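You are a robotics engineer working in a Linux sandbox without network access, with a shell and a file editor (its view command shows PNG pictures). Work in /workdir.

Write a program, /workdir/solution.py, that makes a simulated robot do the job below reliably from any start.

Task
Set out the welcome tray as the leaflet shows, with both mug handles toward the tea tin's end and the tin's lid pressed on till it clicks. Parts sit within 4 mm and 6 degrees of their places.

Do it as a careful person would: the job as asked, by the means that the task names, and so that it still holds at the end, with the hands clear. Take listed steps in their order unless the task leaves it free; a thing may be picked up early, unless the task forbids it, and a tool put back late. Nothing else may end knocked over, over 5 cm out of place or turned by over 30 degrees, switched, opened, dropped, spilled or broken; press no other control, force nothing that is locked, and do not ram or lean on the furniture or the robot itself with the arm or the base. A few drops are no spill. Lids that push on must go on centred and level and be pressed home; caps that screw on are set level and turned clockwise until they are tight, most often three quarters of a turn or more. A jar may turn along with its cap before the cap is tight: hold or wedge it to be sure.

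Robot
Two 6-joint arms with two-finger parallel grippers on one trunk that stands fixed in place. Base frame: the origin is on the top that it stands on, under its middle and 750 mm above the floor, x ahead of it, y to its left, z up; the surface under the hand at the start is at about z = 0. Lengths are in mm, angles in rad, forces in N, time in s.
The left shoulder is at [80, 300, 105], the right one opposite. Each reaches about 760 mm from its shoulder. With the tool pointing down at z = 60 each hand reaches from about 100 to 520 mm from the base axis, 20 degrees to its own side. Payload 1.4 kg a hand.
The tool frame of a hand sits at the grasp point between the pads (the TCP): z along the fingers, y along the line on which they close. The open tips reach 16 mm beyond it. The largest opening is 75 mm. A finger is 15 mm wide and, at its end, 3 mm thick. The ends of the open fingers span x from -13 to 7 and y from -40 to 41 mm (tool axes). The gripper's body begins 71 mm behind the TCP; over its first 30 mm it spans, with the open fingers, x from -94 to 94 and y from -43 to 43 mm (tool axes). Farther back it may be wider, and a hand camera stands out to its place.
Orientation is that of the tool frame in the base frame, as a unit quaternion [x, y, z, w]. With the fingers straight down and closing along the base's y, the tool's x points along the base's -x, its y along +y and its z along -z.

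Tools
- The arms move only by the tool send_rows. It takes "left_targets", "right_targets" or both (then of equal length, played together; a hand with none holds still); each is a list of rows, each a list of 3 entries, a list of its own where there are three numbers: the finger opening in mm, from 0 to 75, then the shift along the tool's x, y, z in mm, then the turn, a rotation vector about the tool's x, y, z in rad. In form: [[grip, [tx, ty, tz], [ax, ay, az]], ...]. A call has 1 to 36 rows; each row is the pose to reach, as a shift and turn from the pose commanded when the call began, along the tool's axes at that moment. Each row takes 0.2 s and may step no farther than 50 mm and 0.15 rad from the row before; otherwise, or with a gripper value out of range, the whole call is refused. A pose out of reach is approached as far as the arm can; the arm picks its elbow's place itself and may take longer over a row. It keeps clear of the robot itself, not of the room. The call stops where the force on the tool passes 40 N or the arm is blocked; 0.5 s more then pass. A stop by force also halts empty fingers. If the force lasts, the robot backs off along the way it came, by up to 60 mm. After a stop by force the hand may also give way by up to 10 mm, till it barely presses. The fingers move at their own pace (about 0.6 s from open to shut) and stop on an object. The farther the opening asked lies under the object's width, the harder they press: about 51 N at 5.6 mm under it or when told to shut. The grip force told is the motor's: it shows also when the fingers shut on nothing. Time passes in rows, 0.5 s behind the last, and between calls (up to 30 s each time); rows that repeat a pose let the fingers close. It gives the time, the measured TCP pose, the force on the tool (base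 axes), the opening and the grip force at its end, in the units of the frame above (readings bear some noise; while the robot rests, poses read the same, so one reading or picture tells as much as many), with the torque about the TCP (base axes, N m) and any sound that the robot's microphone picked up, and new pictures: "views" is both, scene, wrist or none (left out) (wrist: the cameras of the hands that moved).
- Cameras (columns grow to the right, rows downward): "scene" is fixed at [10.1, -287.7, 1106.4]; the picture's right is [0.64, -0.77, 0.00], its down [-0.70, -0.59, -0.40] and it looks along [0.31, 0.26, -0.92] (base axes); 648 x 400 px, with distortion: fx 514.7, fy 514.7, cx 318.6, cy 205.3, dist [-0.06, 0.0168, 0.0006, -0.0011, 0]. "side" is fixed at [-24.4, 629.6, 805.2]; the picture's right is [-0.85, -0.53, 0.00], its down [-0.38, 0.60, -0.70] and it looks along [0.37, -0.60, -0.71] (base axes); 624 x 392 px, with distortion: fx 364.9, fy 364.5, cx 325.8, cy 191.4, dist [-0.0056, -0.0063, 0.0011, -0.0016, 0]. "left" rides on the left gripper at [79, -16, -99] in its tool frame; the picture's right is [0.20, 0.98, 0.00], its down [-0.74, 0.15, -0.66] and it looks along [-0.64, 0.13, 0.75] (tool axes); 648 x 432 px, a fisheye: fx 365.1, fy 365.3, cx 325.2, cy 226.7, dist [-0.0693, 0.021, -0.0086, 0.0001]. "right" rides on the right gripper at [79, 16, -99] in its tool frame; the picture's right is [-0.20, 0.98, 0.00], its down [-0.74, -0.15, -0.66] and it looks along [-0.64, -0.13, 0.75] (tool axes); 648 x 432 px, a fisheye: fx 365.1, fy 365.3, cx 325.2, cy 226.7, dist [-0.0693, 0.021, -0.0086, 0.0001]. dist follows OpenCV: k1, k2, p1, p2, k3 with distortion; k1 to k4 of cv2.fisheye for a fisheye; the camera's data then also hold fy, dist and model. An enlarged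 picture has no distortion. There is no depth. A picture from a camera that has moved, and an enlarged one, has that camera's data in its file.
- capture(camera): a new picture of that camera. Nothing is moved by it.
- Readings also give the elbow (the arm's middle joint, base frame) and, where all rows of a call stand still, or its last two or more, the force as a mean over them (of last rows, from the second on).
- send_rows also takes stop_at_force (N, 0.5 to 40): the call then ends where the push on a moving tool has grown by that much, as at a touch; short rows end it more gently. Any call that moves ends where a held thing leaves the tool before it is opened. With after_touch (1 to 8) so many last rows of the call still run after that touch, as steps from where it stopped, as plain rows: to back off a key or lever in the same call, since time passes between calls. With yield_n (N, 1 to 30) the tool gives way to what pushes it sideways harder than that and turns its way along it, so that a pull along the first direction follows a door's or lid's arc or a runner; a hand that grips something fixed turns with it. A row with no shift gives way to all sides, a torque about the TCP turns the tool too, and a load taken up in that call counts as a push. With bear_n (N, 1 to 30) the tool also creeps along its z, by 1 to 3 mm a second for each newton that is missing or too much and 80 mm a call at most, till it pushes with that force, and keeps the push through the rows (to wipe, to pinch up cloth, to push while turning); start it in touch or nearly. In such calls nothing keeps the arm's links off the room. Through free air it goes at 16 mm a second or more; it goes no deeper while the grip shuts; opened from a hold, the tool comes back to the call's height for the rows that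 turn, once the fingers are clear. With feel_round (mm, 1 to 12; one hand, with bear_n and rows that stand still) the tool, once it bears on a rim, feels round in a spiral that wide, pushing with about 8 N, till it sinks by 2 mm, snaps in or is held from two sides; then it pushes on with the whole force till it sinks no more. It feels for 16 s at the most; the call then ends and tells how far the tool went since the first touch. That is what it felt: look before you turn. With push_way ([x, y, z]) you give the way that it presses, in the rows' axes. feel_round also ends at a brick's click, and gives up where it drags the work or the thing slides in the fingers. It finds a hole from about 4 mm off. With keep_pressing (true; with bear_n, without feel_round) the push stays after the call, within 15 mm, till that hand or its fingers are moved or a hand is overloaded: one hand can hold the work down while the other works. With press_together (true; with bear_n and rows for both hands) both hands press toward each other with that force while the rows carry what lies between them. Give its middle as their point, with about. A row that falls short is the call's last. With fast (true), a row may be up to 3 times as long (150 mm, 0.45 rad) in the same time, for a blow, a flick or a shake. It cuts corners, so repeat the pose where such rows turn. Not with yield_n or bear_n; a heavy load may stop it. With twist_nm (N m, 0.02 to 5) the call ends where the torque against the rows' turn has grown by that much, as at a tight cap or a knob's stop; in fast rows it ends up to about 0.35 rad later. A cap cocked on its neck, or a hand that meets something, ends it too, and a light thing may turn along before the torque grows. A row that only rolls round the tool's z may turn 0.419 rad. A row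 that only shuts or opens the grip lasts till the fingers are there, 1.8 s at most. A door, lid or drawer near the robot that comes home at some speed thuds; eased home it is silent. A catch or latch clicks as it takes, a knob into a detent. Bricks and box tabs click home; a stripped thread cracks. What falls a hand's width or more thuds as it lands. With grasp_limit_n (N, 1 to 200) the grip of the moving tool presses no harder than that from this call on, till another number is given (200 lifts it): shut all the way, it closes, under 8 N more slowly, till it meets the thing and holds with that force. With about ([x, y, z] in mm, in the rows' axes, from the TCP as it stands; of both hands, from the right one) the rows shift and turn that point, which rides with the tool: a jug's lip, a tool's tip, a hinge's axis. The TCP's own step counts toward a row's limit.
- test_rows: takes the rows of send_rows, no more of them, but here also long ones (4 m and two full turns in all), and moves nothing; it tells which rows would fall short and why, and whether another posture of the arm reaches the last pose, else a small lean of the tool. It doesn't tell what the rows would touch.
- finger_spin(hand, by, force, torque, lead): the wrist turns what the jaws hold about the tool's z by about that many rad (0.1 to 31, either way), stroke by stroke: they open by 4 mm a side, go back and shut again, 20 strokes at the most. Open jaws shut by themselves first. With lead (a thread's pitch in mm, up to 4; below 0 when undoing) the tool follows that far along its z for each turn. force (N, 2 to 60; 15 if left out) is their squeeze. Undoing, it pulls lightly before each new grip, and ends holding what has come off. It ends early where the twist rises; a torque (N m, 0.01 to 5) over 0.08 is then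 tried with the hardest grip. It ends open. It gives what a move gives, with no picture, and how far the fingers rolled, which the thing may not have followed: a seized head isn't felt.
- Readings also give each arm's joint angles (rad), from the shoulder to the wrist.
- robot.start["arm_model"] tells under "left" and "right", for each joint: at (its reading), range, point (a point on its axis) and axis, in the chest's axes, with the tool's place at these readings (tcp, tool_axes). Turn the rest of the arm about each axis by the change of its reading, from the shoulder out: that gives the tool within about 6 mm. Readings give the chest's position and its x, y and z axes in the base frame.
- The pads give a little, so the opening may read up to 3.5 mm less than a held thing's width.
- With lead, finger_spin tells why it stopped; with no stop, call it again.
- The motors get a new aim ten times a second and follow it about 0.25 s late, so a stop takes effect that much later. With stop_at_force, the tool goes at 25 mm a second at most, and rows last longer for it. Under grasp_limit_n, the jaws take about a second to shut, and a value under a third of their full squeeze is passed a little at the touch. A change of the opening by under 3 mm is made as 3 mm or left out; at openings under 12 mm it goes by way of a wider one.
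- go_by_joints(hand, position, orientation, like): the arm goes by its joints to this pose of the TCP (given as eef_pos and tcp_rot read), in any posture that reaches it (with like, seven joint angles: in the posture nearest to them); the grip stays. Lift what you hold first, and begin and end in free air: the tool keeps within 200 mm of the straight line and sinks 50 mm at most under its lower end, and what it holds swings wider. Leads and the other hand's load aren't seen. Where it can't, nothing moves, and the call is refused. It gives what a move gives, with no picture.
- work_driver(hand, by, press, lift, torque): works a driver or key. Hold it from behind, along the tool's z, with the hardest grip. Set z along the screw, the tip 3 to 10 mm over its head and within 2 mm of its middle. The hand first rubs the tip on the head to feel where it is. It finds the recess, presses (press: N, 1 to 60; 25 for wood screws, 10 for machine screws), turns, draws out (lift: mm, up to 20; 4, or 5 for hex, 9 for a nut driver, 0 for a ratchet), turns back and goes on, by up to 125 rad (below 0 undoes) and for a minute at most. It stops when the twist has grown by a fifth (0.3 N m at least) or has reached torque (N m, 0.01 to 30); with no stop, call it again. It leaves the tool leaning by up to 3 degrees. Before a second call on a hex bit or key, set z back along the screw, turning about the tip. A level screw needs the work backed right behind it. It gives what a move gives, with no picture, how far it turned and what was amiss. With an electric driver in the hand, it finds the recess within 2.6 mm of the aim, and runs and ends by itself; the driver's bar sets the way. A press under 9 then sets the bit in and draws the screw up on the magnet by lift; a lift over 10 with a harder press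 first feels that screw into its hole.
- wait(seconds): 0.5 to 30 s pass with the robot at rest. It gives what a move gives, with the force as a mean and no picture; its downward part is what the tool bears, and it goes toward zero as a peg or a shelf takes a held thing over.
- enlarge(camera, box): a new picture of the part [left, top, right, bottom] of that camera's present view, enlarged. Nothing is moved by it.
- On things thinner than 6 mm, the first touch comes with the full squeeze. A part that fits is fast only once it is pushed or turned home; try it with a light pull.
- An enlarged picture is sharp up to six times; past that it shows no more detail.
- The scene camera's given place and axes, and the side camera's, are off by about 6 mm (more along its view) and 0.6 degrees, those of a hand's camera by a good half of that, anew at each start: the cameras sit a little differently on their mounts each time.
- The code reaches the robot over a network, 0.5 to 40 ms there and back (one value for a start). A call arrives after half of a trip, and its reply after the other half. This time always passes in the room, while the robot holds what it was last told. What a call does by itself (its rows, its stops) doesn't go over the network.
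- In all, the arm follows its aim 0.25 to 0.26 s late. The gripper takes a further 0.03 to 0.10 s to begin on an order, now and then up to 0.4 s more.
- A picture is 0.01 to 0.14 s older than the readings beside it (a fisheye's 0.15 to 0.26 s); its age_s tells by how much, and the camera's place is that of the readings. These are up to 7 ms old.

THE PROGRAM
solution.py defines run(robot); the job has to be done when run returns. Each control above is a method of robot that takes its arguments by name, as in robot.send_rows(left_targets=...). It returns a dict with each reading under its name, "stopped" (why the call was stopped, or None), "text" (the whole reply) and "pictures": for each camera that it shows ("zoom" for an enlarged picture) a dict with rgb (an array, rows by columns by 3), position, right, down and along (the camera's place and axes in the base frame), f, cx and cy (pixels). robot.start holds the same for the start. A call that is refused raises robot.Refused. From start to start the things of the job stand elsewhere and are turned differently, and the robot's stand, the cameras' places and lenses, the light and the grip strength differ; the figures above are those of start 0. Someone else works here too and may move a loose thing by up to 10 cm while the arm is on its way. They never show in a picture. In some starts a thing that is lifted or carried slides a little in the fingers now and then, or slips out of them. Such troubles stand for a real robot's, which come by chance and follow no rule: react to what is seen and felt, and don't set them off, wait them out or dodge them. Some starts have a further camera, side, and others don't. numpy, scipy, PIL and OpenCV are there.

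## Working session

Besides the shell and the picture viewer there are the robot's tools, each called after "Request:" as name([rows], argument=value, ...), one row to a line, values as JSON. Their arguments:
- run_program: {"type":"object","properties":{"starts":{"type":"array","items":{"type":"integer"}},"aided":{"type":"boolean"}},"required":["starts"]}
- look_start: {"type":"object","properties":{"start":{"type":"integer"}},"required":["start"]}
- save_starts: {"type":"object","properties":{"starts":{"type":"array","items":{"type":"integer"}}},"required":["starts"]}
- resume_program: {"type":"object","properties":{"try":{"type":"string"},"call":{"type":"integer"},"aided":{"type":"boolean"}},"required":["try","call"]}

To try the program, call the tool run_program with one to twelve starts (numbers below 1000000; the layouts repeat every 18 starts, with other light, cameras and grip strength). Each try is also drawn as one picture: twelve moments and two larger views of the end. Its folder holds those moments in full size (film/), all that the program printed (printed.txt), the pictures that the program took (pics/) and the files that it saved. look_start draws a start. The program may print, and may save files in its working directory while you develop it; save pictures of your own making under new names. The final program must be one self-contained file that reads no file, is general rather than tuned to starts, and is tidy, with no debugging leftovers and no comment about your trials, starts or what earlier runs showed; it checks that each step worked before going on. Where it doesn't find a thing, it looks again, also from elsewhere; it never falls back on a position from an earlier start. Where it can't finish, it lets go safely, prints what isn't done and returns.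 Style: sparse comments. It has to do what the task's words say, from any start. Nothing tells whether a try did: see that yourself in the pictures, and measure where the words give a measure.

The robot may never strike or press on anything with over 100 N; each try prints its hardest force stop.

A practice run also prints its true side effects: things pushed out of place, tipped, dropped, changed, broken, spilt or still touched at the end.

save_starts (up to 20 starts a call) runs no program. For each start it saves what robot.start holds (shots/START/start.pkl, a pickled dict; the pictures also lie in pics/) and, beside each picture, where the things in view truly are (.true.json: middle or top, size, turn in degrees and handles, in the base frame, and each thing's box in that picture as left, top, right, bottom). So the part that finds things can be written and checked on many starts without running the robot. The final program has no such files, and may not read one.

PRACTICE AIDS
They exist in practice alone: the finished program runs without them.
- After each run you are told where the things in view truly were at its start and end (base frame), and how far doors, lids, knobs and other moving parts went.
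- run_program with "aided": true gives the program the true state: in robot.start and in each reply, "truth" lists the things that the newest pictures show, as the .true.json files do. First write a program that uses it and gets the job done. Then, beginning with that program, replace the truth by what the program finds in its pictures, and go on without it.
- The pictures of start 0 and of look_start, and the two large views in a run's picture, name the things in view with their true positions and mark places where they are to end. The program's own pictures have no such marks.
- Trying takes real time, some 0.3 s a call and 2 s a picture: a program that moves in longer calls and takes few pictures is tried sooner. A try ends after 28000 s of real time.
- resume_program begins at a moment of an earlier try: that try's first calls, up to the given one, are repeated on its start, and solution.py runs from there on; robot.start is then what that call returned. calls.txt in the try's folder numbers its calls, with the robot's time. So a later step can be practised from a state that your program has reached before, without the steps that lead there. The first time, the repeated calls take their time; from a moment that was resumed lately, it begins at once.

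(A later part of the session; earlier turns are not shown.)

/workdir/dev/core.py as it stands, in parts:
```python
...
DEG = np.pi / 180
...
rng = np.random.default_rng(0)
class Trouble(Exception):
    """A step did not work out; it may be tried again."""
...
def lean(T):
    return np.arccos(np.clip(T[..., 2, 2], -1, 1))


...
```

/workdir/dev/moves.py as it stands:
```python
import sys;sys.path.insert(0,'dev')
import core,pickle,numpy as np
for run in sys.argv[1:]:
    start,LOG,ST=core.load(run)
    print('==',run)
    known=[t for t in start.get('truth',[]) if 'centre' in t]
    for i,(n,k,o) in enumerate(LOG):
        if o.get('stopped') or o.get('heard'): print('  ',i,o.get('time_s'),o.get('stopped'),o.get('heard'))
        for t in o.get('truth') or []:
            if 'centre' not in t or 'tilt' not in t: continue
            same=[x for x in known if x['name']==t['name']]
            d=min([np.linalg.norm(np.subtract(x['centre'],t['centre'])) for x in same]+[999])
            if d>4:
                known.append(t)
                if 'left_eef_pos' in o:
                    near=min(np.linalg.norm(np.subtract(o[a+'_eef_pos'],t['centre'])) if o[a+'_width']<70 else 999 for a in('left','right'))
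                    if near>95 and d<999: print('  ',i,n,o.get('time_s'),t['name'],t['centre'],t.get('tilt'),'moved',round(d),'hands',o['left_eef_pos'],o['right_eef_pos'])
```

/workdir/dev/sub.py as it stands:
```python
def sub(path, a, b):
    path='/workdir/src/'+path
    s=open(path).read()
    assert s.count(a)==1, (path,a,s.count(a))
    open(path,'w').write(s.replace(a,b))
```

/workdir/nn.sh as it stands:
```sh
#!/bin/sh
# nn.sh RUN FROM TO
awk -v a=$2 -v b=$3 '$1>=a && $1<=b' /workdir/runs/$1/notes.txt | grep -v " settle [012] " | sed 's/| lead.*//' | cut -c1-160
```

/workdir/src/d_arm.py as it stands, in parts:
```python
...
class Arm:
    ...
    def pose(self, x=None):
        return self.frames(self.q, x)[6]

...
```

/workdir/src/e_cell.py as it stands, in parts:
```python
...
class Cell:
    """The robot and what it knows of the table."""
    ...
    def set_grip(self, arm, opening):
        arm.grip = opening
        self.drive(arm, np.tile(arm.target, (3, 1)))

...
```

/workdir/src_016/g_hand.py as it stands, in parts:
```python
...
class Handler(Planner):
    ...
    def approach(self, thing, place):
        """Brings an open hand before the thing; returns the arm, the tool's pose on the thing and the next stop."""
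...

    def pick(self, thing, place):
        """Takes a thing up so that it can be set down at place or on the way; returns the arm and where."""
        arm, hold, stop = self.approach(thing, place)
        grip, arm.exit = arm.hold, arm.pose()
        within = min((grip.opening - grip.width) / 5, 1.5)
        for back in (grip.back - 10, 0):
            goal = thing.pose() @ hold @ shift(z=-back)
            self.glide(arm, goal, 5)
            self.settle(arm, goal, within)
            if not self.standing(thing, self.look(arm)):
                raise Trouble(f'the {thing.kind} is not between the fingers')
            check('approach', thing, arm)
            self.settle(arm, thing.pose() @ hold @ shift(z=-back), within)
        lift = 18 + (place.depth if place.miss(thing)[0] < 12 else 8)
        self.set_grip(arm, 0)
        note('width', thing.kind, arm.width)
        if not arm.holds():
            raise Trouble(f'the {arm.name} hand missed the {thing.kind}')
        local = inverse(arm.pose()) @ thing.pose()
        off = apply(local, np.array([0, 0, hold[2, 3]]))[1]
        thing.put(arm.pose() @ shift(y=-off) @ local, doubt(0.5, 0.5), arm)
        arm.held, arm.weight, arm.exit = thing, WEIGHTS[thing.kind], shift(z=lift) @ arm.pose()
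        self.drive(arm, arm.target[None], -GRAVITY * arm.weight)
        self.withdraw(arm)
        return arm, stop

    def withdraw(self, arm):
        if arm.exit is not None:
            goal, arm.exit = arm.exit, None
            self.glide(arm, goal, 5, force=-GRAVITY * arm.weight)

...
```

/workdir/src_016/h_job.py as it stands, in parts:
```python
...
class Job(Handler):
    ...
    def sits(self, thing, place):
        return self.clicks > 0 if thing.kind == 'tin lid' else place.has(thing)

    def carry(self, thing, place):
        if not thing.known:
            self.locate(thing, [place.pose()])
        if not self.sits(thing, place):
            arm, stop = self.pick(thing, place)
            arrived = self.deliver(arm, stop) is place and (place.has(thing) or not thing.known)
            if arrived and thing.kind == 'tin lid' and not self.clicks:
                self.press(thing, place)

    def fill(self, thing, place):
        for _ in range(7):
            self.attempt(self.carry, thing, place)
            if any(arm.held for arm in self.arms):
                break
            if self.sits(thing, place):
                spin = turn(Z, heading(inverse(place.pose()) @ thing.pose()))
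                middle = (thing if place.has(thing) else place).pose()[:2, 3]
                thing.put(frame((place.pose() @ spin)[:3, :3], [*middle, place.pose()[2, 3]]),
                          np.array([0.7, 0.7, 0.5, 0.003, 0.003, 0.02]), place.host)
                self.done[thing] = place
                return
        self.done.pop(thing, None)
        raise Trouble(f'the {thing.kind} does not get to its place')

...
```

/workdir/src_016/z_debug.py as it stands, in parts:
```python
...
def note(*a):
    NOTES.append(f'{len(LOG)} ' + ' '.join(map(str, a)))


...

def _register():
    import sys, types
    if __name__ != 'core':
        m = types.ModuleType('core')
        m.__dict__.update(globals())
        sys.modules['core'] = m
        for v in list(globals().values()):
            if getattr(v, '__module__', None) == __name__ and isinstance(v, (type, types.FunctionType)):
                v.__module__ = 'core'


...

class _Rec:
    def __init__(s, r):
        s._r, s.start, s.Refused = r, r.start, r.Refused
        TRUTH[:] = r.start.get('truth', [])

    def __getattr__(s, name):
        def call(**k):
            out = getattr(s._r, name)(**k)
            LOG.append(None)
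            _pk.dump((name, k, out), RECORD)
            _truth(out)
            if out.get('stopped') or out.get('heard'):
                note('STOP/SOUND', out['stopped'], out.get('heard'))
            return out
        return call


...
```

```bash
cd /workdir && cat > /tmp/e.py <<'E'
import sys; sys.path.insert(0,'dev')
from sub import sub
sub('g_hand.py','''    def pick(self, thing, place):
        """Takes a thing up so that it can be set down at place or on the way; returns the arm and where."""
        arm, hold, stop = self.approach(thing, place)
        grip, arm.exit''','''    def pick(self, arm, thing, hold, place):
        """Takes up the thing before the hand, with the tool at the pose hold on it."""
        grip, arm.exit''')
sub('g_hand.py','''        self.withdraw(arm)
        return arm, stop
''','''        self.withdraw(arm)
''')
sub('h_job.py','''        if not self.sits(thing, place):
            arm, stop = self.pick(thing, place)
            arrived =''','''        if self.sits(thing, place):
            return
        arm, hold, stop = self.approach(thing, place)
        if not self.sits(thing, place):
            self.pick(arm, thing, hold, place)
            arrived =''')
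sub('z_debug.py','''class _Rec:''','''INJECT = 3
_DROPS, _drive, _travel = [], Cell.drive, Cell.travel


def _dropping_travel(s, arm, goal):
    s.travelling = True
    try:
        _travel(s, arm, goal)
    finally:
        s.travelling = False


def _dropping_drive(s, arm, path, force=None):
    if arm.held is not None and getattr(s, 'travelling', False) and len(path) > 10 and s.things.index(arm.held) in _DROPS:
        _DROPS.remove(s.things.index(arm.held))
        k = 2 + int((len(path) - 7) * rng.random() ** 1.3)
        _drive(s, arm, path[:k])
        note('INJECT', arm.held.kind, k, len(path), arm.held.pose()[:3, 3], round(lean(arm.held.pose()) / DEG))
        print('drop', arm.held.kind, arm.held.pose()[:3, 3].round())
        arm.grip = arm.hold.opening
        _drive(s, arm, path[k:k + 3])
        s.set_grip(arm, 0)
        raise Trouble('injected')
    _drive(s, arm, path, force)


Cell.drive, Cell.travel = _dropping_drive, _dropping_travel


class _Rec:''')
sub('z_debug.py','''    _register()
    t0''','''    _register()
    _DROPS[:] = np.random.default_rng(int(robot.start['pictures']['scene']['rgb'].sum())).permutation(10)[:INJECT] + 4
    t0''')
E
python3 /tmp/e.py && ./build.sh && (python3 dev/t11.py 0 1 2 3 4 5 6 7 8 > /tmp/a.txt 2>&1 & python3 dev/t11.py 9 10 11 12 13 14 15 16 17 > /tmp/b.txt 2>&1; wait); cat /tmp/a.txt /tmp/b.txt | grep -v presser | cut -c1-120 | tr '\n' ' ' | sed 's/==/\n/g'; rm -f runs/015*/log.pkl
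```

```text
 0 [] plan bottle 7.7 right direct [-44.4  33.7  82.2  63.4 -20.2  41.1] 11 
 1 [] plan bottle 31.8 right direct [ 39.   48.5  64.1  67.2  31.1 -46.5] 12 
 2 [] 
 3 [] plan bottle 20.1 right direct [ 33.   28.2 101.4  37.9  36.4 -54.2] 12 
 4 ['leaflet'] 
 5 [] plan bottle 8.7 right direct [-39.2  42.9  67.7  63.2 -23.3  45.9] 11 
 6 [] 
 7 [] 
 8 [] plan bottle 23.6 right direct [ 36.7  40.1  83.4  42.2  40.  -50.5] 12 
 9 ['leaflet'] 
 10 [] 
 11 [] 
 12 [] 
 13 [] 
 14 [] 
 15 [] plan bottle 8.6 right direct [-39.3  42.5  68.4  63.  -23.3  45.8] 11 
 16 ['leaflet'] 
 17 ['leaflet'] plan bottle 7.6 right direct [-32.2  40.6  70.8  63.4 -19.7  54.1] 11 
```

Request:
run_program(starts=[11,18,20,22,24,25,27,30], aided=true)

```text
start 11: the program ran to its end; ended at 897 s after 649 calls; force stops 0; side effects: none; picture: runs/017_start11/film.png
truly, at the start (base frame, mm): welcome tray middle [270.0, -95.0, 11.0], turned -90.0 degrees; infuser mug middle [208.0, 187.0, 51.0], turned -168.0 degrees; tea infuser middle [322.0, 184.0, 43.0], turned 87.0 degrees; infuser lid middle [224.0, -328.0, 24.0], turned 154.0 degrees; mineral water bottle middle [416.0, -476.0, 90.0], turned 173.0 degrees; infuser mug middle [216.0, 298.0, 51.0], turned 147.0 degrees; tea infuser middle [328.0, 284.0, 43.0], turned 87.0 degrees; infuser lid middle [406.0, 229.0, 24.0], turned 87.0 degrees; mineral water bottle middle [316.0, -482.0, 90.0], turned -137.0 degrees; tea tin middle [323.0, -359.0, 43.0], turned 95.0 degrees; tin lid middle [218.0, -487.0, 16.0], turned -74.0 degrees; mug board middle [303.0, 235.0, 4.0], turned -93.0 degrees; bottle board middle [305.0, -425.0, 4.0], turned -90.0 degrees; duster middle [587.0, 285.0, 19.0],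 its own corners [[545.0, 287.0, 2.0], [530.0, 219.0, 18.0], [527.0, 216.0, 20.0], [618.0, 384.0, 2.0]], 25% lying open; tray leaflet middle [554.0, -147.0, 133.0], turned -90.0 degrees; duster middle [569.0, -459.0, 19.0], its own corners [[646.0, -440.0, 2.0], [553.0, -483.0, 2.0], [494.0, -568.0, 2.0], [628.0, -407.0, 5.0]], 29% lying open
truly, at the end (base frame, mm): welcome tray middle [270.0, -95.0, 11.0], turned -90.0 degrees; infuser mug middle [228.0, -109.0, 53.0], turned -89.0 degrees; tea infuser middle [228.0, -93.0, 75.0], turned 57.0 degrees; infuser lid middle [227.0, -92.0, 119.0], turned -117.0 degrees; mineral water bottle middle [321.0, -155.0, 92.0], turned -127.0 degrees; infuser mug middle [229.0, 10.0, 53.0], turned -90.0 degrees; tea infuser middle [231.0, 26.0, 75.0], turned 33.0 degrees; infuser lid middle [230.0, 27.0, 119.0], turned 42.0 degrees; mineral water bottle middle [322.0, -36.0, 92.0], turned -47.0 degrees; tea tin middle [228.0, -220.0, 45.0], turned 111.0 degrees; tin lid middle [228.0, -220.0, 78.0], turned 17.0 degrees; mug board middle [303.0, 235.0, 4.0], turned -93.0 degrees; bottle board middle [305.0, -425.0, 4.0], turned -90.0 degrees; tray leaflet middle [554.0, -147.0, 133.0], turned -90.0 degrees; duster middle [587.0, 285.0, 19.0], its own corners [[545.0, 287.0, 2.0], [530.0, 219.0, 18.0], [527.0, 216.0, 20.0], [618.0, 384.0, 2.0]], 25% lying open; duster middle [569.0, -459.0, 19.0], its own corners [[646.0, -440.0, 2.0], [553.0, -483.0, 2.0], [494.0, -568.0, 2.0], [628.0, -407.0, 5.0]], 29% lying open
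drop mug [213. 265.  43.]
injected
drop infuser [310. 175.  80.]
injected
drop infuser lid [ 259. -282.   96.]
injected
The tray is set out.
cpu 212 calls 649 MB 275

start 18: the program ran to its end; ended at 1001 s after 702 calls; force stops 0; side effects: none; picture: runs/017_start18/film.png
truly, at the start (base frame, mm): welcome tray middle [314.0, 18.0, 11.0], turned -87.0 degrees; infuser mug middle [262.0, 281.0, 51.0], turned -167.0 degrees; tea infuser middle [376.0, 282.0, 43.0], turned 88.0 degrees; infuser lid middle [304.0, -412.0, 24.0], turned 7.0 degrees; mineral water bottle middle [478.0, -281.0, 90.0], turned -142.0 degrees; infuser mug middle [267.0, 392.0, 51.0], turned 148.0 degrees; tea infuser middle [380.0, 381.0, 43.0], turned 88.0 degrees; infuser lid middle [459.0, 329.0, 24.0], turned 88.0 degrees; mineral water bottle middle [392.0, -502.0, 40.0], turned 170.0 degrees; tea tin middle [385.0, -235.0, 43.0], turned 44.0 degrees; tin lid middle [333.0, -332.0, 16.0], turned -16.0 degrees; mug board middle [356.0, 332.0, 4.0], turned -92.0 degrees; bottle board middle [355.0, -324.0, 4.0], turned -90.0 degrees; duster middle [637.0, 385.0, 19.0], its own corners [[595.0, 387.0, 2.0], [580.0, 319.0, 18.0], [577.0, 316.0, 20.0], [668.0, 484.0, 2.0]], 25% lying open; hand brush middle [490.0, -730.0, 69.0], turned 160.0 degrees; tray leaflet middle [619.0, -6.0, 133.0], turned -92.0 degrees
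truly, at the end (base frame, mm): welcome tray middle [314.0, 18.0, 11.0], turned -87.0 degrees; infuser mug middle [274.0, 0.0, 53.0], turned -86.0 degrees; tea infuser middle [271.0, 17.0, 75.0], turned 33.0 degrees; infuser lid middle [263.0, 134.0, 119.0], turned 100.0 degrees; mineral water bottle middle [363.0, 80.0, 92.0], turned -93.0 degrees; infuser mug middle [265.0, 121.0, 53.0], turned -87.0 degrees; tea infuser middle [264.0, 135.0, 75.0], turned 32.0 degrees; infuser lid middle [271.0, 18.0, 119.0], turned 34.0 degrees; mineral water bottle middle [369.0, -39.0, 92.0], turned 153.0 degrees; tea tin middle [279.0, -108.0, 45.0], turned -176.0 degrees; tin lid middle [279.0, -108.0, 78.0], turned 36.0 degrees; bottle board middle [355.0, -324.0, 4.0], turned -90.0 degrees; mug board middle [356.0, 332.0, 4.0], turned -92.0 degrees; duster middle [619.0, -359.0, 19.0], its own corners [[696.0, -340.0, 2.0], [603.0, -383.0, 2.0], [544.0, -468.0, 2.0], [678.0, -307.0, 5.0]], 29% lying open
something is in the way of the right hand
stopped in row 8 (right hand): the held thing left the tool; the commanded pose is now the measured one
drop tin [ 365. -200.   40.]
injected
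drop tin lid [ 335. -310.   40.]
injected
drop mug [268. 298.  52.]
injected
The tray is set out.
cpu 227 calls 702 MB 275

start 20: the program ran to its end; ended at 332 s after 189 calls; force stops 0; side effects: none; picture: runs/017_start20/film.png
truly, at the start (base frame, mm): welcome tray middle [294.0, 36.0, 11.0], turned 107.0 degrees; infuser mug middle [214.0, 333.0, 51.0], turned -162.0 degrees; tea infuser middle [327.0, 344.0, 43.0], turned 93.0 degrees; infuser lid middle [255.0, -377.0, 24.0], turned -87.0 degrees; mineral water bottle middle [410.0, -266.0, 90.0], turned -105.0 degrees; infuser mug middle [208.0, 444.0, 51.0], turned 153.0 degrees; tea infuser middle [321.0, 444.0, 43.0], turned 93.0 degrees; infuser lid middle [405.0, 399.0, 24.0], turned 93.0 degrees; mineral water bottle middle [400.0, -364.0, 90.0], turned 102.0 degrees; tea tin middle [312.0, -258.0, 43.0], turned -84.0 degrees; tin lid middle [225.0, -292.0, 16.0], turned 96.0 degrees; bottle board middle [317.0, -302.0, 4.0], turned -84.0 degrees; mug board middle [302.0, 393.0, 4.0], turned -87.0 degrees; duster middle [587.0, 435.0, 19.0], its own corners [[545.0, 437.0, 2.0], [530.0, 369.0, 18.0], [527.0, 366.0, 20.0], [618.0, 534.0, 2.0]], 25% lying open; duster middle [569.0, -309.0, 19.0], its own corners [[646.0, -290.0, 2.0], [553.0, -333.0, 2.0], [494.0, -418.0, 2.0], [628.0, -257.0, 5.0]], 29% lying open; tray leaflet middle [567.0, 53.0, 133.0], turned -86.0 degrees
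truly, at the end (base frame, mm): welcome tray middle [221.0, 27.0, 11.0], turned 82.0 degrees; infuser mug middle [214.0, 333.0, 51.0], turned -162.0 degrees; tea infuser middle [327.0, 344.0, 43.0], turned 93.0 degrees; infuser lid middle [256.0, -374.0, 24.0], turned -87.0 degrees; mineral water bottle middle [177.0, 93.0, 92.0], turned -68.0 degrees; infuser mug middle [208.0, 444.0, 51.0], turned 153.0 degrees; tea infuser middle [321.0, 444.0, 43.0], turned 93.0 degrees; infuser lid middle [405.0, 399.0, 24.0], turned 93.0 degrees; mineral water bottle middle [383.0, -278.0, 34.0], turned -58.0 degrees; tea tin middle [310.0, -254.0, 43.0], turned -84.0 degrees; tin lid middle [227.0, -291.0, 16.0], turned 96.0 degrees; mug board middle [302.0, 393.0, 4.0], turned -87.0 degrees; bottle board middle [317.0, -302.0, 4.0], turned -84.0 degrees; duster middle [574.0, -307.0, 18.0], its own corners [[652.0, -284.0, 2.0], [553.0, -331.0, 2.0], [484.0, -402.0, 2.0], [631.0, -253.0, 5.0]], 28% lying open; hand brush middle [440.0, -680.0, 69.0], turned 160.0 degrees; duster middle [587.0, 435.0, 19.0], its own corners [[545.0, 437.0, 2.0], [530.0, 369.0, 18.0], [527.0, 366.0, 20.0], [618.0, 534.0, 2.0]], 25% lying open
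drop bottle [ 385. -134.   80.]
injected
something is in the way of the right hand
something is in the way of the right hand
something is in the way of the right hand
the bottle is not seen over its place
the bottle is not seen over its place
the bottle cannot be set down
the bottle does not get to its place
Not in place: bottle, tin, tin lid, infuser lid, infuser lid, mug, mug, infuser, infuser
cpu 114 calls 189 MB 275

start 22: the program ran to its end; ended at 820 s after 596 calls; force stops 0; side effects: none; picture: runs/017_start22/film.png
truly, at the start (base frame, mm): welcome tray middle [340.0, 119.0, 11.0], turned -94.0 degrees; infuser mug middle [259.0, 396.0, 51.0], turned -163.0 degrees; tea infuser middle [373.0, 402.0, 43.0], turned 92.0 degrees; infuser lid middle [349.0, -216.0, 24.0], turned 178.0 degrees; mineral water bottle middle [453.0, -135.0, 90.0], turned -11.0 degrees; infuser mug middle [258.0, 507.0, 51.0], turned 152.0 degrees; tea infuser middle [371.0, 502.0, 43.0], turned 92.0 degrees; infuser lid middle [453.0, 455.0, 24.0], turned 92.0 degrees; mineral water bottle middle [310.0, -131.0, 90.0], turned -102.0 degrees; tea tin middle [265.0, -338.0, 41.0], turned -71.0 degrees; tin lid middle [356.0, -327.0, 15.0], turned 64.0 degrees; bottle board middle [355.0, -225.0, 4.0], turned -90.0 degrees; mug board middle [350.0, 452.0, 4.0], turned -88.0 degrees; duster middle [619.0, -259.0, 19.0], its own corners [[696.0, -240.0, 2.0], [603.0, -283.0, 2.0], [544.0, -368.0, 2.0], [678.0, -207.0, 5.0]], 29% lying open; hand brush middle [490.0, -630.0, 69.0], turned 160.0 degrees; duster middle [637.0, 485.0, 19.0], its own corners [[595.0, 487.0, 2.0], [580.0, 419.0, 18.0], [577.0, 416.0, 20.0], [668.0, 584.0, 2.0]], 25% lying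 open
truly, at the end (base frame, mm): welcome tray middle [340.0, 119.0, 11.0], turned -94.0 degrees; infuser mug middle [297.0, 108.0, 53.0], turned -94.0 degrees; tea infuser middle [298.0, 123.0, 75.0], turned 28.0 degrees; infuser lid middle [298.0, 122.0, 119.0], turned -176.0 degrees; mineral water bottle middle [395.0, 176.0, 92.0], turned 21.0 degrees; infuser mug middle [307.0, 226.0, 53.0], turned -94.0 degrees; tea infuser middle [306.0, 242.0, 75.0], turned 42.0 degrees; infuser lid middle [305.0, 242.0, 119.0], turned 57.0 degrees; mineral water bottle middle [386.0, 55.0, 92.0], turned -77.0 degrees; tea tin middle [290.0, -3.0, 45.0], turned -1.0 degrees; tin lid middle [290.0, -3.0, 78.0], turned 166.0 degrees; mug board middle [350.0, 452.0, 4.0], turned -88.0 degrees; bottle board middle [355.0, -225.0, 4.0], turned -90.0 degrees; hand brush middle [490.0, -630.0, 69.0], turned 160.0 degrees
drop bottle [475. -52.  59.]
injected
drop mug [286. 448.  52.]
injected
drop infuser lid [ 367. -122.   78.]
injected
The tray is set out.
cpu 193 calls 596 MB 288

start 24: the program ran to its end; ended at 1164 s after 766 calls; force stops 0; side effects: none; picture: runs/017_start24/film.png
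truly, at the start (base frame, mm): welcome tray middle [324.0, 11.0, 11.0], turned -97.0 degrees; infuser mug middle [263.0, 281.0, 51.0], turned -165.0 degrees; tea infuser middle [377.0, 285.0, 43.0], turned 90.0 degrees; infuser lid middle [314.0, -410.0, 24.0], turned -131.0 degrees; mineral water bottle middle [449.0, -234.0, 90.0], turned 10.0 degrees; infuser mug middle [264.0, 392.0, 51.0], turned 150.0 degrees; tea infuser middle [377.0, 385.0, 43.0], turned 90.0 degrees; infuser lid middle [458.0, 335.0, 24.0], turned 90.0 degrees; mineral water bottle middle [418.0, -395.0, 90.0], turned -120.0 degrees; tea tin middle [365.0, -258.0, 43.0], turned 54.0 degrees; tin lid middle [275.0, -227.0, 16.0], turned 171.0 degrees; mug board middle [355.0, 335.0, 4.0], turned -90.0 degrees; bottle board middle [355.0, -325.0, 4.0], turned -90.0 degrees; duster middle [637.0, 385.0, 19.0], its own corners [[595.0, 387.0, 2.0], [580.0, 319.0, 18.0], [577.0, 316.0, 20.0], [668.0, 484.0, 2.0]], 25% lying open; hand brush middle [490.0, -730.0, 69.0], turned 160.0 degrees; tray leaflet middle [625.0, -31.0, 133.0], turned -92.0 degrees
truly, at the end (base frame, mm): welcome tray middle [324.0, 11.0, 11.0], turned -97.0 degrees; infuser mug middle [281.0, 2.0, 53.0], turned -96.0 degrees; tea infuser middle [281.0, 18.0, 75.0], turned 38.0 degrees; infuser lid middle [326.0, 74.0, 26.0], turned -31.0 degrees; mineral water bottle middle [382.0, 64.0, 92.0], turned 48.0 degrees; infuser mug middle [295.0, 122.0, 53.0], turned -97.0 degrees; tea infuser middle [298.0, 136.0, 75.0], turned 38.0 degrees; infuser lid middle [281.0, 19.0, 119.0], turned 38.0 degrees; mineral water bottle middle [367.0, -54.0, 92.0], turned 135.0 degrees; tea tin middle [267.0, -109.0, 45.0],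 turned 76.0 degrees; tin lid middle [267.0, -109.0, 78.0], turned -166.0 degrees; mug board middle [355.0, 335.0, 4.0], turned -90.0 degrees; bottle board middle [355.0, -325.0, 4.0], turned -90.0 degrees; duster middle [619.0, -359.0, 19.0], its own corners [[696.0, -340.0, 2.0], [603.0, -383.0, 2.0], [544.0, -468.0, 2.0], [678.0, -307.0, 5.0]], 29% lying open
drop bottle [ 440. -217.   58.]
injected
drop mug [279. 271.  39.]
injected
drop infuser lid [315.  62. 173.]
injected
the infuser lid is not to be found
the infuser lid is not to be found
the infuser lid is not to be found
the infuser lid is not to be found
the infuser lid is not to be found
the infuser lid is not to be found
the infuser lid does not get to its place
Not in place: infuser lid
cpu 288 calls 766 MB 277

start 25: the program ran to its end; ended at 302 s after 158 calls; force stops 0; side effects: none; picture: runs/017_start25/film.png
truly, at the start (base frame, mm): welcome tray middle [284.0, -17.0, 11.0], turned -96.0 degrees; infuser mug middle [215.0, 279.0, 51.0], turned -162.0 degrees; tea infuser middle [329.0, 288.0, 43.0], turned 93.0 degrees; infuser lid middle [310.0, -423.0, 24.0], turned -152.0 degrees; mineral water bottle middle [396.0, -296.0, 90.0], turned -84.0 degrees; infuser mug middle [211.0, 391.0, 51.0], turned 153.0 degrees; tea infuser middle [324.0, 388.0, 43.0], turned 93.0 degrees; infuser lid middle [407.0, 342.0, 24.0], turned 93.0 degrees; mineral water bottle middle [415.0, -419.0, 90.0], turned -52.0 degrees; tea tin middle [268.0, -261.0, 43.0], turned -143.0 degrees; tin lid middle [277.0, -339.0, 16.0], turned -90.0 degrees; mug board middle [304.0, 337.0, 4.0], turned -87.0 degrees; bottle board middle [303.0, -354.0, 4.0], turned -84.0 degrees; duster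 middle [569.0, -359.0, 19.0], its own corners [[646.0, -340.0, 2.0], [553.0, -383.0, 2.0], [494.0, -468.0, 2.0], [628.0, -307.0, 5.0]], 29% lying open; duster middle [587.0, 385.0, 19.0], its own corners [[545.0, 387.0, 2.0], [530.0, 319.0, 18.0], [527.0, 316.0, 20.0], [618.0, 484.0, 2.0]], 25% lying open; tray leaflet middle [527.0, -9.0, 133.0], turned -93.0 degrees
truly, at the end (base frame, mm): welcome tray middle [325.0, 222.0, 11.0], turned -136.0 degrees; infuser mug middle [298.0, 412.0, 51.0], turned -134.0 degrees; tea infuser middle [393.0, 473.0, 43.0], turned 121.0 degrees; infuser lid middle [310.0, -423.0, 24.0], turned -152.0 degrees; mineral water bottle middle [363.0, -281.0, 34.0], turned -64.0 degrees; infuser mug middle [241.0, 508.0, 51.0], turned -178.0 degrees; tea infuser middle [341.0, 559.0, 43.0], turned 121.0 degrees; infuser lid middle [436.0, 558.0, 24.0], turned 121.0 degrees; mineral water bottle middle [415.0, -419.0, 90.0], turned -52.0 degrees; tea tin middle [268.0, -261.0, 43.0], turned -143.0 degrees; tin lid middle [269.0, -343.0, 16.0], turned -89.0 degrees; bottle board middle [303.0, -354.0, 4.0], turned -84.0 degrees; mug board middle [348.0, 511.0, 4.0], turned -58.0 degrees; duster middle [569.0, -359.0, 19.0], its own corners [[646.0, -340.0, 2.0], [553.0, -383.0, 2.0], [494.0, -468.0, 2.0], [628.0, -307.0, 5.0]], 29% lying open; duster middle [587.0, 385.0, 19.0], its own corners [[545.0, 387.0, 2.0], [530.0, 319.0, 18.0], [527.0, 316.0, 20.0], [618.0, 484.0, 2.0]], 25% lying open
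drop bottle [ 408. -247.   75.]
injected
the tray has moved
stopped in row 34 (right hand): the arm was blocked (hand on something outside); the commanded pose is now the measured one
the bottle is not seen over its place
the bottle is not seen over its place
the bottle is not seen over its place
the bottle cannot be set down
the bottle does not get to its place
Not in place: bottle, bottle, tin, tin lid, infuser lid, infuser lid, mug, mug, infuser, infuser
cpu 130 calls 158 MB 275

start 27: the program ran to its end; ended at 920 s after 674 calls; force stops 0; side effects: none; picture: runs/017_start27/film.png
truly, at the start (base frame, mm): welcome tray middle [337.0, 63.0, 11.0], turned -86.0 degrees; infuser mug middle [265.0, 325.0, 51.0], turned -165.0 degrees; tea infuser middle [380.0, 329.0, 43.0], turned 90.0 degrees; infuser lid middle [355.0, -325.0, 24.0], turned 90.0 degrees; mineral water bottle middle [465.0, -195.0, 90.0], turned 52.0 degrees; infuser mug middle [266.0, 436.0, 51.0], turned 150.0 degrees; tea infuser middle [379.0, 429.0, 43.0], turned 90.0 degrees; infuser lid middle [460.0, 379.0, 24.0], turned 90.0 degrees; mineral water bottle middle [473.0, -311.0, 90.0], turned 118.0 degrees; tea tin middle [327.0, -179.0, 43.0], turned 8.0 degrees; tin lid middle [265.0, -255.0, 16.0], turned 90.0 degrees; bottle board middle [355.0, -275.0, 4.0], turned -90.0 degrees; mug board middle [357.0, 379.0, 4.0], turned -90.0 degrees; duster middle [619.0, -309.0, 19.0], its own corners [[696.0, -290.0, 2.0], [603.0, -333.0, 2.0], [544.0, -418.0, 2.0], [678.0, -257.0, 5.0]], 29% lying open; hand brush middle [490.0, -680.0, 69.0], turned 160.0 degrees; duster middle [637.0, 435.0, 19.0], its own corners [[595.0, 437.0, 2.0], [580.0, 369.0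, 18.0], [577.0, 366.0, 20.0], [668.0, 534.0, 2.0]], 25% lying open
truly, at the end (base frame, mm): welcome tray middle [337.0, 63.0, 11.0], turned -86.0 degrees; infuser mug middle [296.0, 47.0, 53.0], turned -86.0 degrees; tea infuser middle [293.0, 62.0, 75.0], turned 95.0 degrees; infuser lid middle [288.0, 183.0, 119.0], turned 154.0 degrees; mineral water bottle middle [387.0, 125.0, 92.0], turned 85.0 degrees; infuser mug middle [289.0, 167.0, 53.0], turned -86.0 degrees; tea infuser middle [288.0, 183.0, 75.0], turned 51.0 degrees; infuser lid middle [292.0, 63.0, 119.0], turned 43.0 degrees; mineral water bottle middle [393.0, 5.0, 92.0], turned 166.0 degrees; tea tin middle [303.0, -66.0, 45.0], turned 26.0 degrees; tin lid middle [303.0, -66.0, 78.0], turned 139.0 degrees; bottle board middle [355.0, -275.0, 4.0], turned -90.0 degrees; mug board middle [357.0, 379.0, 4.0], turned -90.0 degrees; hand brush middle [490.0, -680.0, 69.0], turned 160.0 degrees; duster middle [619.0, -309.0, 19.0], its own corners [[696.0, -290.0, 2.0], [603.0, -333.0, 2.0], [544.0, -418.0, 2.0], [678.0, -257.0, 5.0]], 29% lying open
drop mug [288. 322.  53.]
injected
drop infuser [369. 230.  97.]
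injected
stopped in row 4 (left hand): the held thing left the tool; the commanded pose is now the measured one
The tray is set out.
cpu 222 calls 674 MB 279

start 30: the program ran to its end; ended at 322 s after 206 calls; force stops 0; side effects: none; picture: runs/017_start30/film.png
truly, at the start (base frame, mm): welcome tray middle [318.0, -8.0, 11.0], turned -84.0 degrees; infuser mug middle [265.0, 278.0, 51.0], turned -161.0 degrees; tea infuser middle [379.0, 289.0, 43.0], turned 94.0 degrees; infuser lid middle [277.0, -433.0, 22.0], turned 96.0 degrees; mineral water bottle middle [447.0, -300.0, 90.0], turned -97.0 degrees; infuser mug middle [259.0, 389.0, 51.0], turned 154.0 degrees; tea infuser middle [372.0, 389.0, 43.0], turned 94.0 degrees; infuser lid middle [456.0, 344.0, 24.0], turned 94.0 degrees; mineral water bottle middle [418.0, -402.0, 90.0], turned -43.0 degrees; tea tin middle [350.0, -288.0, 43.0], turned -97.0 degrees; tin lid middle [281.0, -244.0, 16.0], turned 100.0 degrees; mug board middle [353.0, 338.0, 4.0], turned -86.0 degrees; bottle board middle [344.0, -333.0, 4.0], turned -97.0 degrees; duster middle [637.0, 385.0, 19.0], its own corners [[595.0, 387.0, 2.0], [580.0, 319.0, 18.0], [577.0, 316.0, 20.0], [668.0, 484.0, 2.0]], 25% lying open; hand brush middle [490.0, -730.0, 69.0], turned 160.0 degrees; tray leaflet middle [617.0, -12.0, 133.0], turned -88.0 degrees
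truly, at the end (base frame, mm): welcome tray middle [318.0, -8.0, 11.0], turned -84.0 degrees; infuser mug middle [265.0, 278.0, 51.0], turned -161.0 degrees; tea infuser middle [379.0, 289.0, 43.0], turned 94.0 degrees; infuser lid middle [277.0, -433.0, 22.0], turned 96.0 degrees; mineral water bottle middle [363.0, 56.0, 92.0], turned -47.0 degrees; infuser mug middle [259.0, 389.0, 51.0], turned 154.0 degrees; tea infuser middle [372.0, 389.0, 43.0], turned 94.0 degrees; infuser lid middle [456.0, 344.0, 24.0], turned 94.0 degrees; mineral water bottle middle [375.0, -63.0, 92.0], turned 8.0 degrees; tea tin middle [290.0, -138.0, 45.0], turned -62.0 degrees; tin lid middle [301.0, -198.0, 24.0], turned 93.0 degrees; bottle board middle [344.0, -333.0, 4.0], turned -97.0 degrees; mug board middle [353.0, 338.0, 4.0], turned -86.0 degrees; duster middle [619.0, -359.0, 19.0], its own corners [[696.0, -340.0, 2.0], [603.0, -383.0, 2.0], [544.0, -468.0, 2.0], [678.0, -307.0, 5.0]], 29% lying open
drop tin lid [ 301. -205.  106.]
injected
no grip reaches the tin lid and its place
no grip reaches the tin lid and its place
no grip reaches the tin lid and its place
no grip reaches the tin lid and its place
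no grip reaches the tin lid and its place
no grip reaches the tin lid and its place
the tin lid does not get to its place
Not in place: tin lid, infuser lid, infuser lid, mug, mug, infuser, infuser
cpu 107 calls 206 MB 278
```

```bash
cd /workdir && ./nn.sh 017_start25 58 160 | grep -v "^[0-9]* follow [a-z ]*0.[5-9]" | head -60; python3 dev/moves.py 017_start25 | cut -c1-200 | head -20
```

```text
64 lifted bottle true [399.0, -293.0, 117.0] 1 err [ -3.  -16.2   0.1] -0.1 
65 INJECT bottle 6 27 [ 408.1 -247.3   75.2] 2
67 TROUBLE injected
76 found bottle 0.6 False False [60. 60. 51. 42. 39. 30.]
76 located bottle true [396.0, -133.0, 27.0] 90 err [ -4.  -12.6   5.3] -0.2
76 plan bottle 17.7 right direct [ 43.1  39.2  79.3  69.4  23.5 -39.6] 11
81 follow tin 0.44 61 2
81 follow tin lid 0.0 0 2
81 UNSEEN tin lid true [277.0, -339.0, 16.0] 0 err [ -1.6 -14.7  -0.3] 0.0
84 approach bottle true [396.0, -133.0, 27.0] 90 err [ -3.1 -14.2   2.6] 1.5 
88 follow bottle 0.47 120 1
88 approach bottle true [396.0, -133.0, 27.0] 90 err [ -3.2 -14.1   2.8] 1.2 
89 width bottle 57.6
95 follow bottle 0.49 138 2
95 follow tray 0.26 1454 2
103 found tray 0.41 False False [41. 40.]
103 located tray true [282.0, -16.0, 21.0] 7 err [  2.2 -18.5  -7.8] -1.6
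103 TROUBLE the tray has moved
107 follow tray 0.37 1323 2
108 follow tin 0.46 103 3
108 follow tin lid 0.0 0 3
108 UNSEEN tin lid true [277.0, -339.0, 16.0] 0 err [ -1.7 -14.7  -0.3] 0.0
108 lifted bottle true [391.0, -133.0, 49.0] 90 err [ -3.  -14.1   2.3] 0.3 
109 STOP/SOUND stopped in row 34 (right hand): the arm was blocked (hand on something outside); the commanded pose is now the measured one None
109 TROUBLE stopped in row 34 (right hand): the arm was blocked (hand on something outside); the commanded pose is now the measured one
111 follow bottle 0.15 107 1
112 lifted bottle true [331.0, 0.0, 69.0] 73 err [ -6.1 -13.3   3.9] -59.8 
117 follow bottle 0.19 91 1
117 hover bottle true [360.0, 198.0, 98.0] 55 err [ -1.8 -17.5   0.6] -54.7 | miss [-1.6  0.1 16.6] 0.3 0.0 
121 follow bottle 0.19 92 1
121 hover bottle true [361.0, 199.0, 102.0] 55 err [ -2.1 -17.8   1. ] -54.9 | miss [-1.2  1.1 21. ] 0.1 0.0 
123 follow bottle 0.19 91 1
123 hover bottle true [361.0, 199.0, 102.0] 55 err [ -2.1 -17.8   1. ] -54.9 | miss [-1.2  1.1 21. ] 0.1 0.0 
125 follow bottle 0.18 91 1
125 hover bottle true [361.0, 199.0, 102.0] 55 err [ -2.1 -17.8   1. ] -54.9 | miss [-1.2  1.1 21. ] 0.1 0.0 
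125 TROUBLE the bottle is not seen over its place
127 follow bottle 0.18 91 1
128 follow infuser lid 0.24 52 2
128 GONE infuser lid MISSING
128 follow mug 0.28 317 2
128 GONE mug MISSING
128 follow mug 0.13 312 2
128 GONE mug MISSING
128 follow infuser 0.29 102 2
128 UNSEEN infuser true [329.0, 288.0, 43.0] 0 err [  2.4 -15.   -0.2] 0.1
128 follow infuser 0.36 198 2
128 UNSEEN infuser true [324.0, 388.0, 43.0] 0 err [  3.4 -14.9  -0.4] 0.1
128 lifted bottle true [361.0, 199.0, 102.0] 55 err [ -2.1 -17.8   1.1] -54.9 
132 follow bottle 0.22 91 1
132 hover bottle true [159.0, 176.0, 100.0] 55 err [ -0.  -15.6   4.1] -54.8 | miss [-1.1  0.7 22.1] 0.2 0.0 
134 follow bottle 0.26 87 1
134 hover bottle true [159.0, 176.0, 100.0] 55 err [ -0.  -15.6   4.1] -54.8 | miss [-1.1  0.7 22.1] 0.2 0.0 
136 follow bottle 0.22 91 1
136 hover bottle true [158.0, 176.0, 100.0] 55 err [  1.  -15.6   4.1] -54.8 | miss [-1.   0.6 22.1] 0.2 0.0 
138 follow bottle 0.22 91 1
138 hover bottle true [158.0, 176.0, 100.0] 55 err [  0.9 -15.6   4.1] -54.8 | miss [-1.1  0.6 22.1] 0.2 0.0 
138 TROUBLE the bottle is not seen over its place
140 follow bottle 0.22 93 1
141 follow infuser 0.15 319 2
141 GONE infuser MISSING
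== 017_start25
   65 send_rows 145.9 mineral water bottle [396.0, -133.0, 27.0] 90 moved 163 hands [241.4, 97.9, 115.1] [406.3, -203.6, 255.5]
   65 send_rows 145.9 tray leaflet [531.0, -7.0, 133.0] 0 moved 4 hands [241.4, 97.9, 115.1] [406.3, -203.6, 255.5]
   90 send_rows 191.5 welcome tray [282.0, -16.0, 21.0] 7 moved 10 hands [240.6, 97.7, 114.3] [384.5, -119.2, 55.2]
   108 230.6 stopped in row 34 (right hand): the arm was blocked (hand on something outside); the commanded pose is now the measured one None
   108 send_rows 230.6 welcome tray [321.0, 160.0, 34.0] 11 moved 181 hands [270.5, 155.4, 152.5] [320.0, 11.5, 96.1]
   108 send_rows 230.6 infuser mug [283.0, 370.0, 51.0] 0 moved 75 hands [270.5, 155.4, 152.5] [320.0, 11.5, 96.1]
   108 send_rows 230.6 tea infuser [389.0, 409.0, 43.0] 0 moved 68 hands [270.5, 155.4, 152.5] [320.0, 11.5, 96.1]
   108 send_rows 230.6 infuser mug [249.0, 476.0, 51.0] 0 moved 93 hands [270.5, 155.4, 152.5] [320.0, 11.5, 96.1]
   108 send_rows 230.6 tea infuser [358.0, 504.0, 43.0] 0 moved 100 hands [270.5, 155.4, 152.5] [320.0, 11.5, 96.1]
   108 send_rows 230.6 infuser lid [451.0, 482.0, 24.0] 0 moved 147 hands [270.5, 155.4, 152.5] [320.0, 11.5, 96.1]
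   108 send_rows 230.6 tray leaflet [548.0, -23.0, 133.0] 0 moved 23 hands [270.5, 155.4, 152.5] [320.0, 11.5, 96.1]
   108 send_rows 230.6 mug board [354.0, 454.0, 4.0] 0 moved 127 hands [270.5, 155.4, 152.5] [320.0, 11.5, 96.1]
   113 send_rows 243.8 welcome tray [325.0, 222.0, 11.0] 0 moved 66 hands [251.4, 329.2, 259.8] [350.9, 207.5, 147.1]
   113 send_rows 243.8 infuser mug [298.0, 412.0, 51.0] 0 moved 45 hands [251.4, 329.2, 259.8] [350.9, 207.5, 147.1]
   113 send_rows 243.8 tea infuser [393.0, 473.0, 43.0] 0 moved 47 hands [251.4, 329.2, 259.8] [350.9, 207.5, 147.1]
   113 send_rows 243.8 infuser mug [241.0, 508.0, 51.0] 0 moved 33 hands [251.4, 329.2, 259.8] [350.9, 207.5, 147.1]
   113 send_rows 243.8 tea infuser [341.0, 559.0, 43.0] 0 moved 58 hands [251.4, 329.2, 259.8] [350.9, 207.5, 147.1]
   113 send_rows 243.8 infuser lid [436.0, 558.0, 24.0] 0 moved 77 hands [251.4, 329.2, 259.8] [350.9, 207.5, 147.1]
   113 send_rows 243.8 mug board [348.0, 511.0, 4.0] 0 moved 57 hands [251.4, 329.2, 259.8] [350.9, 207.5, 147.1]
```

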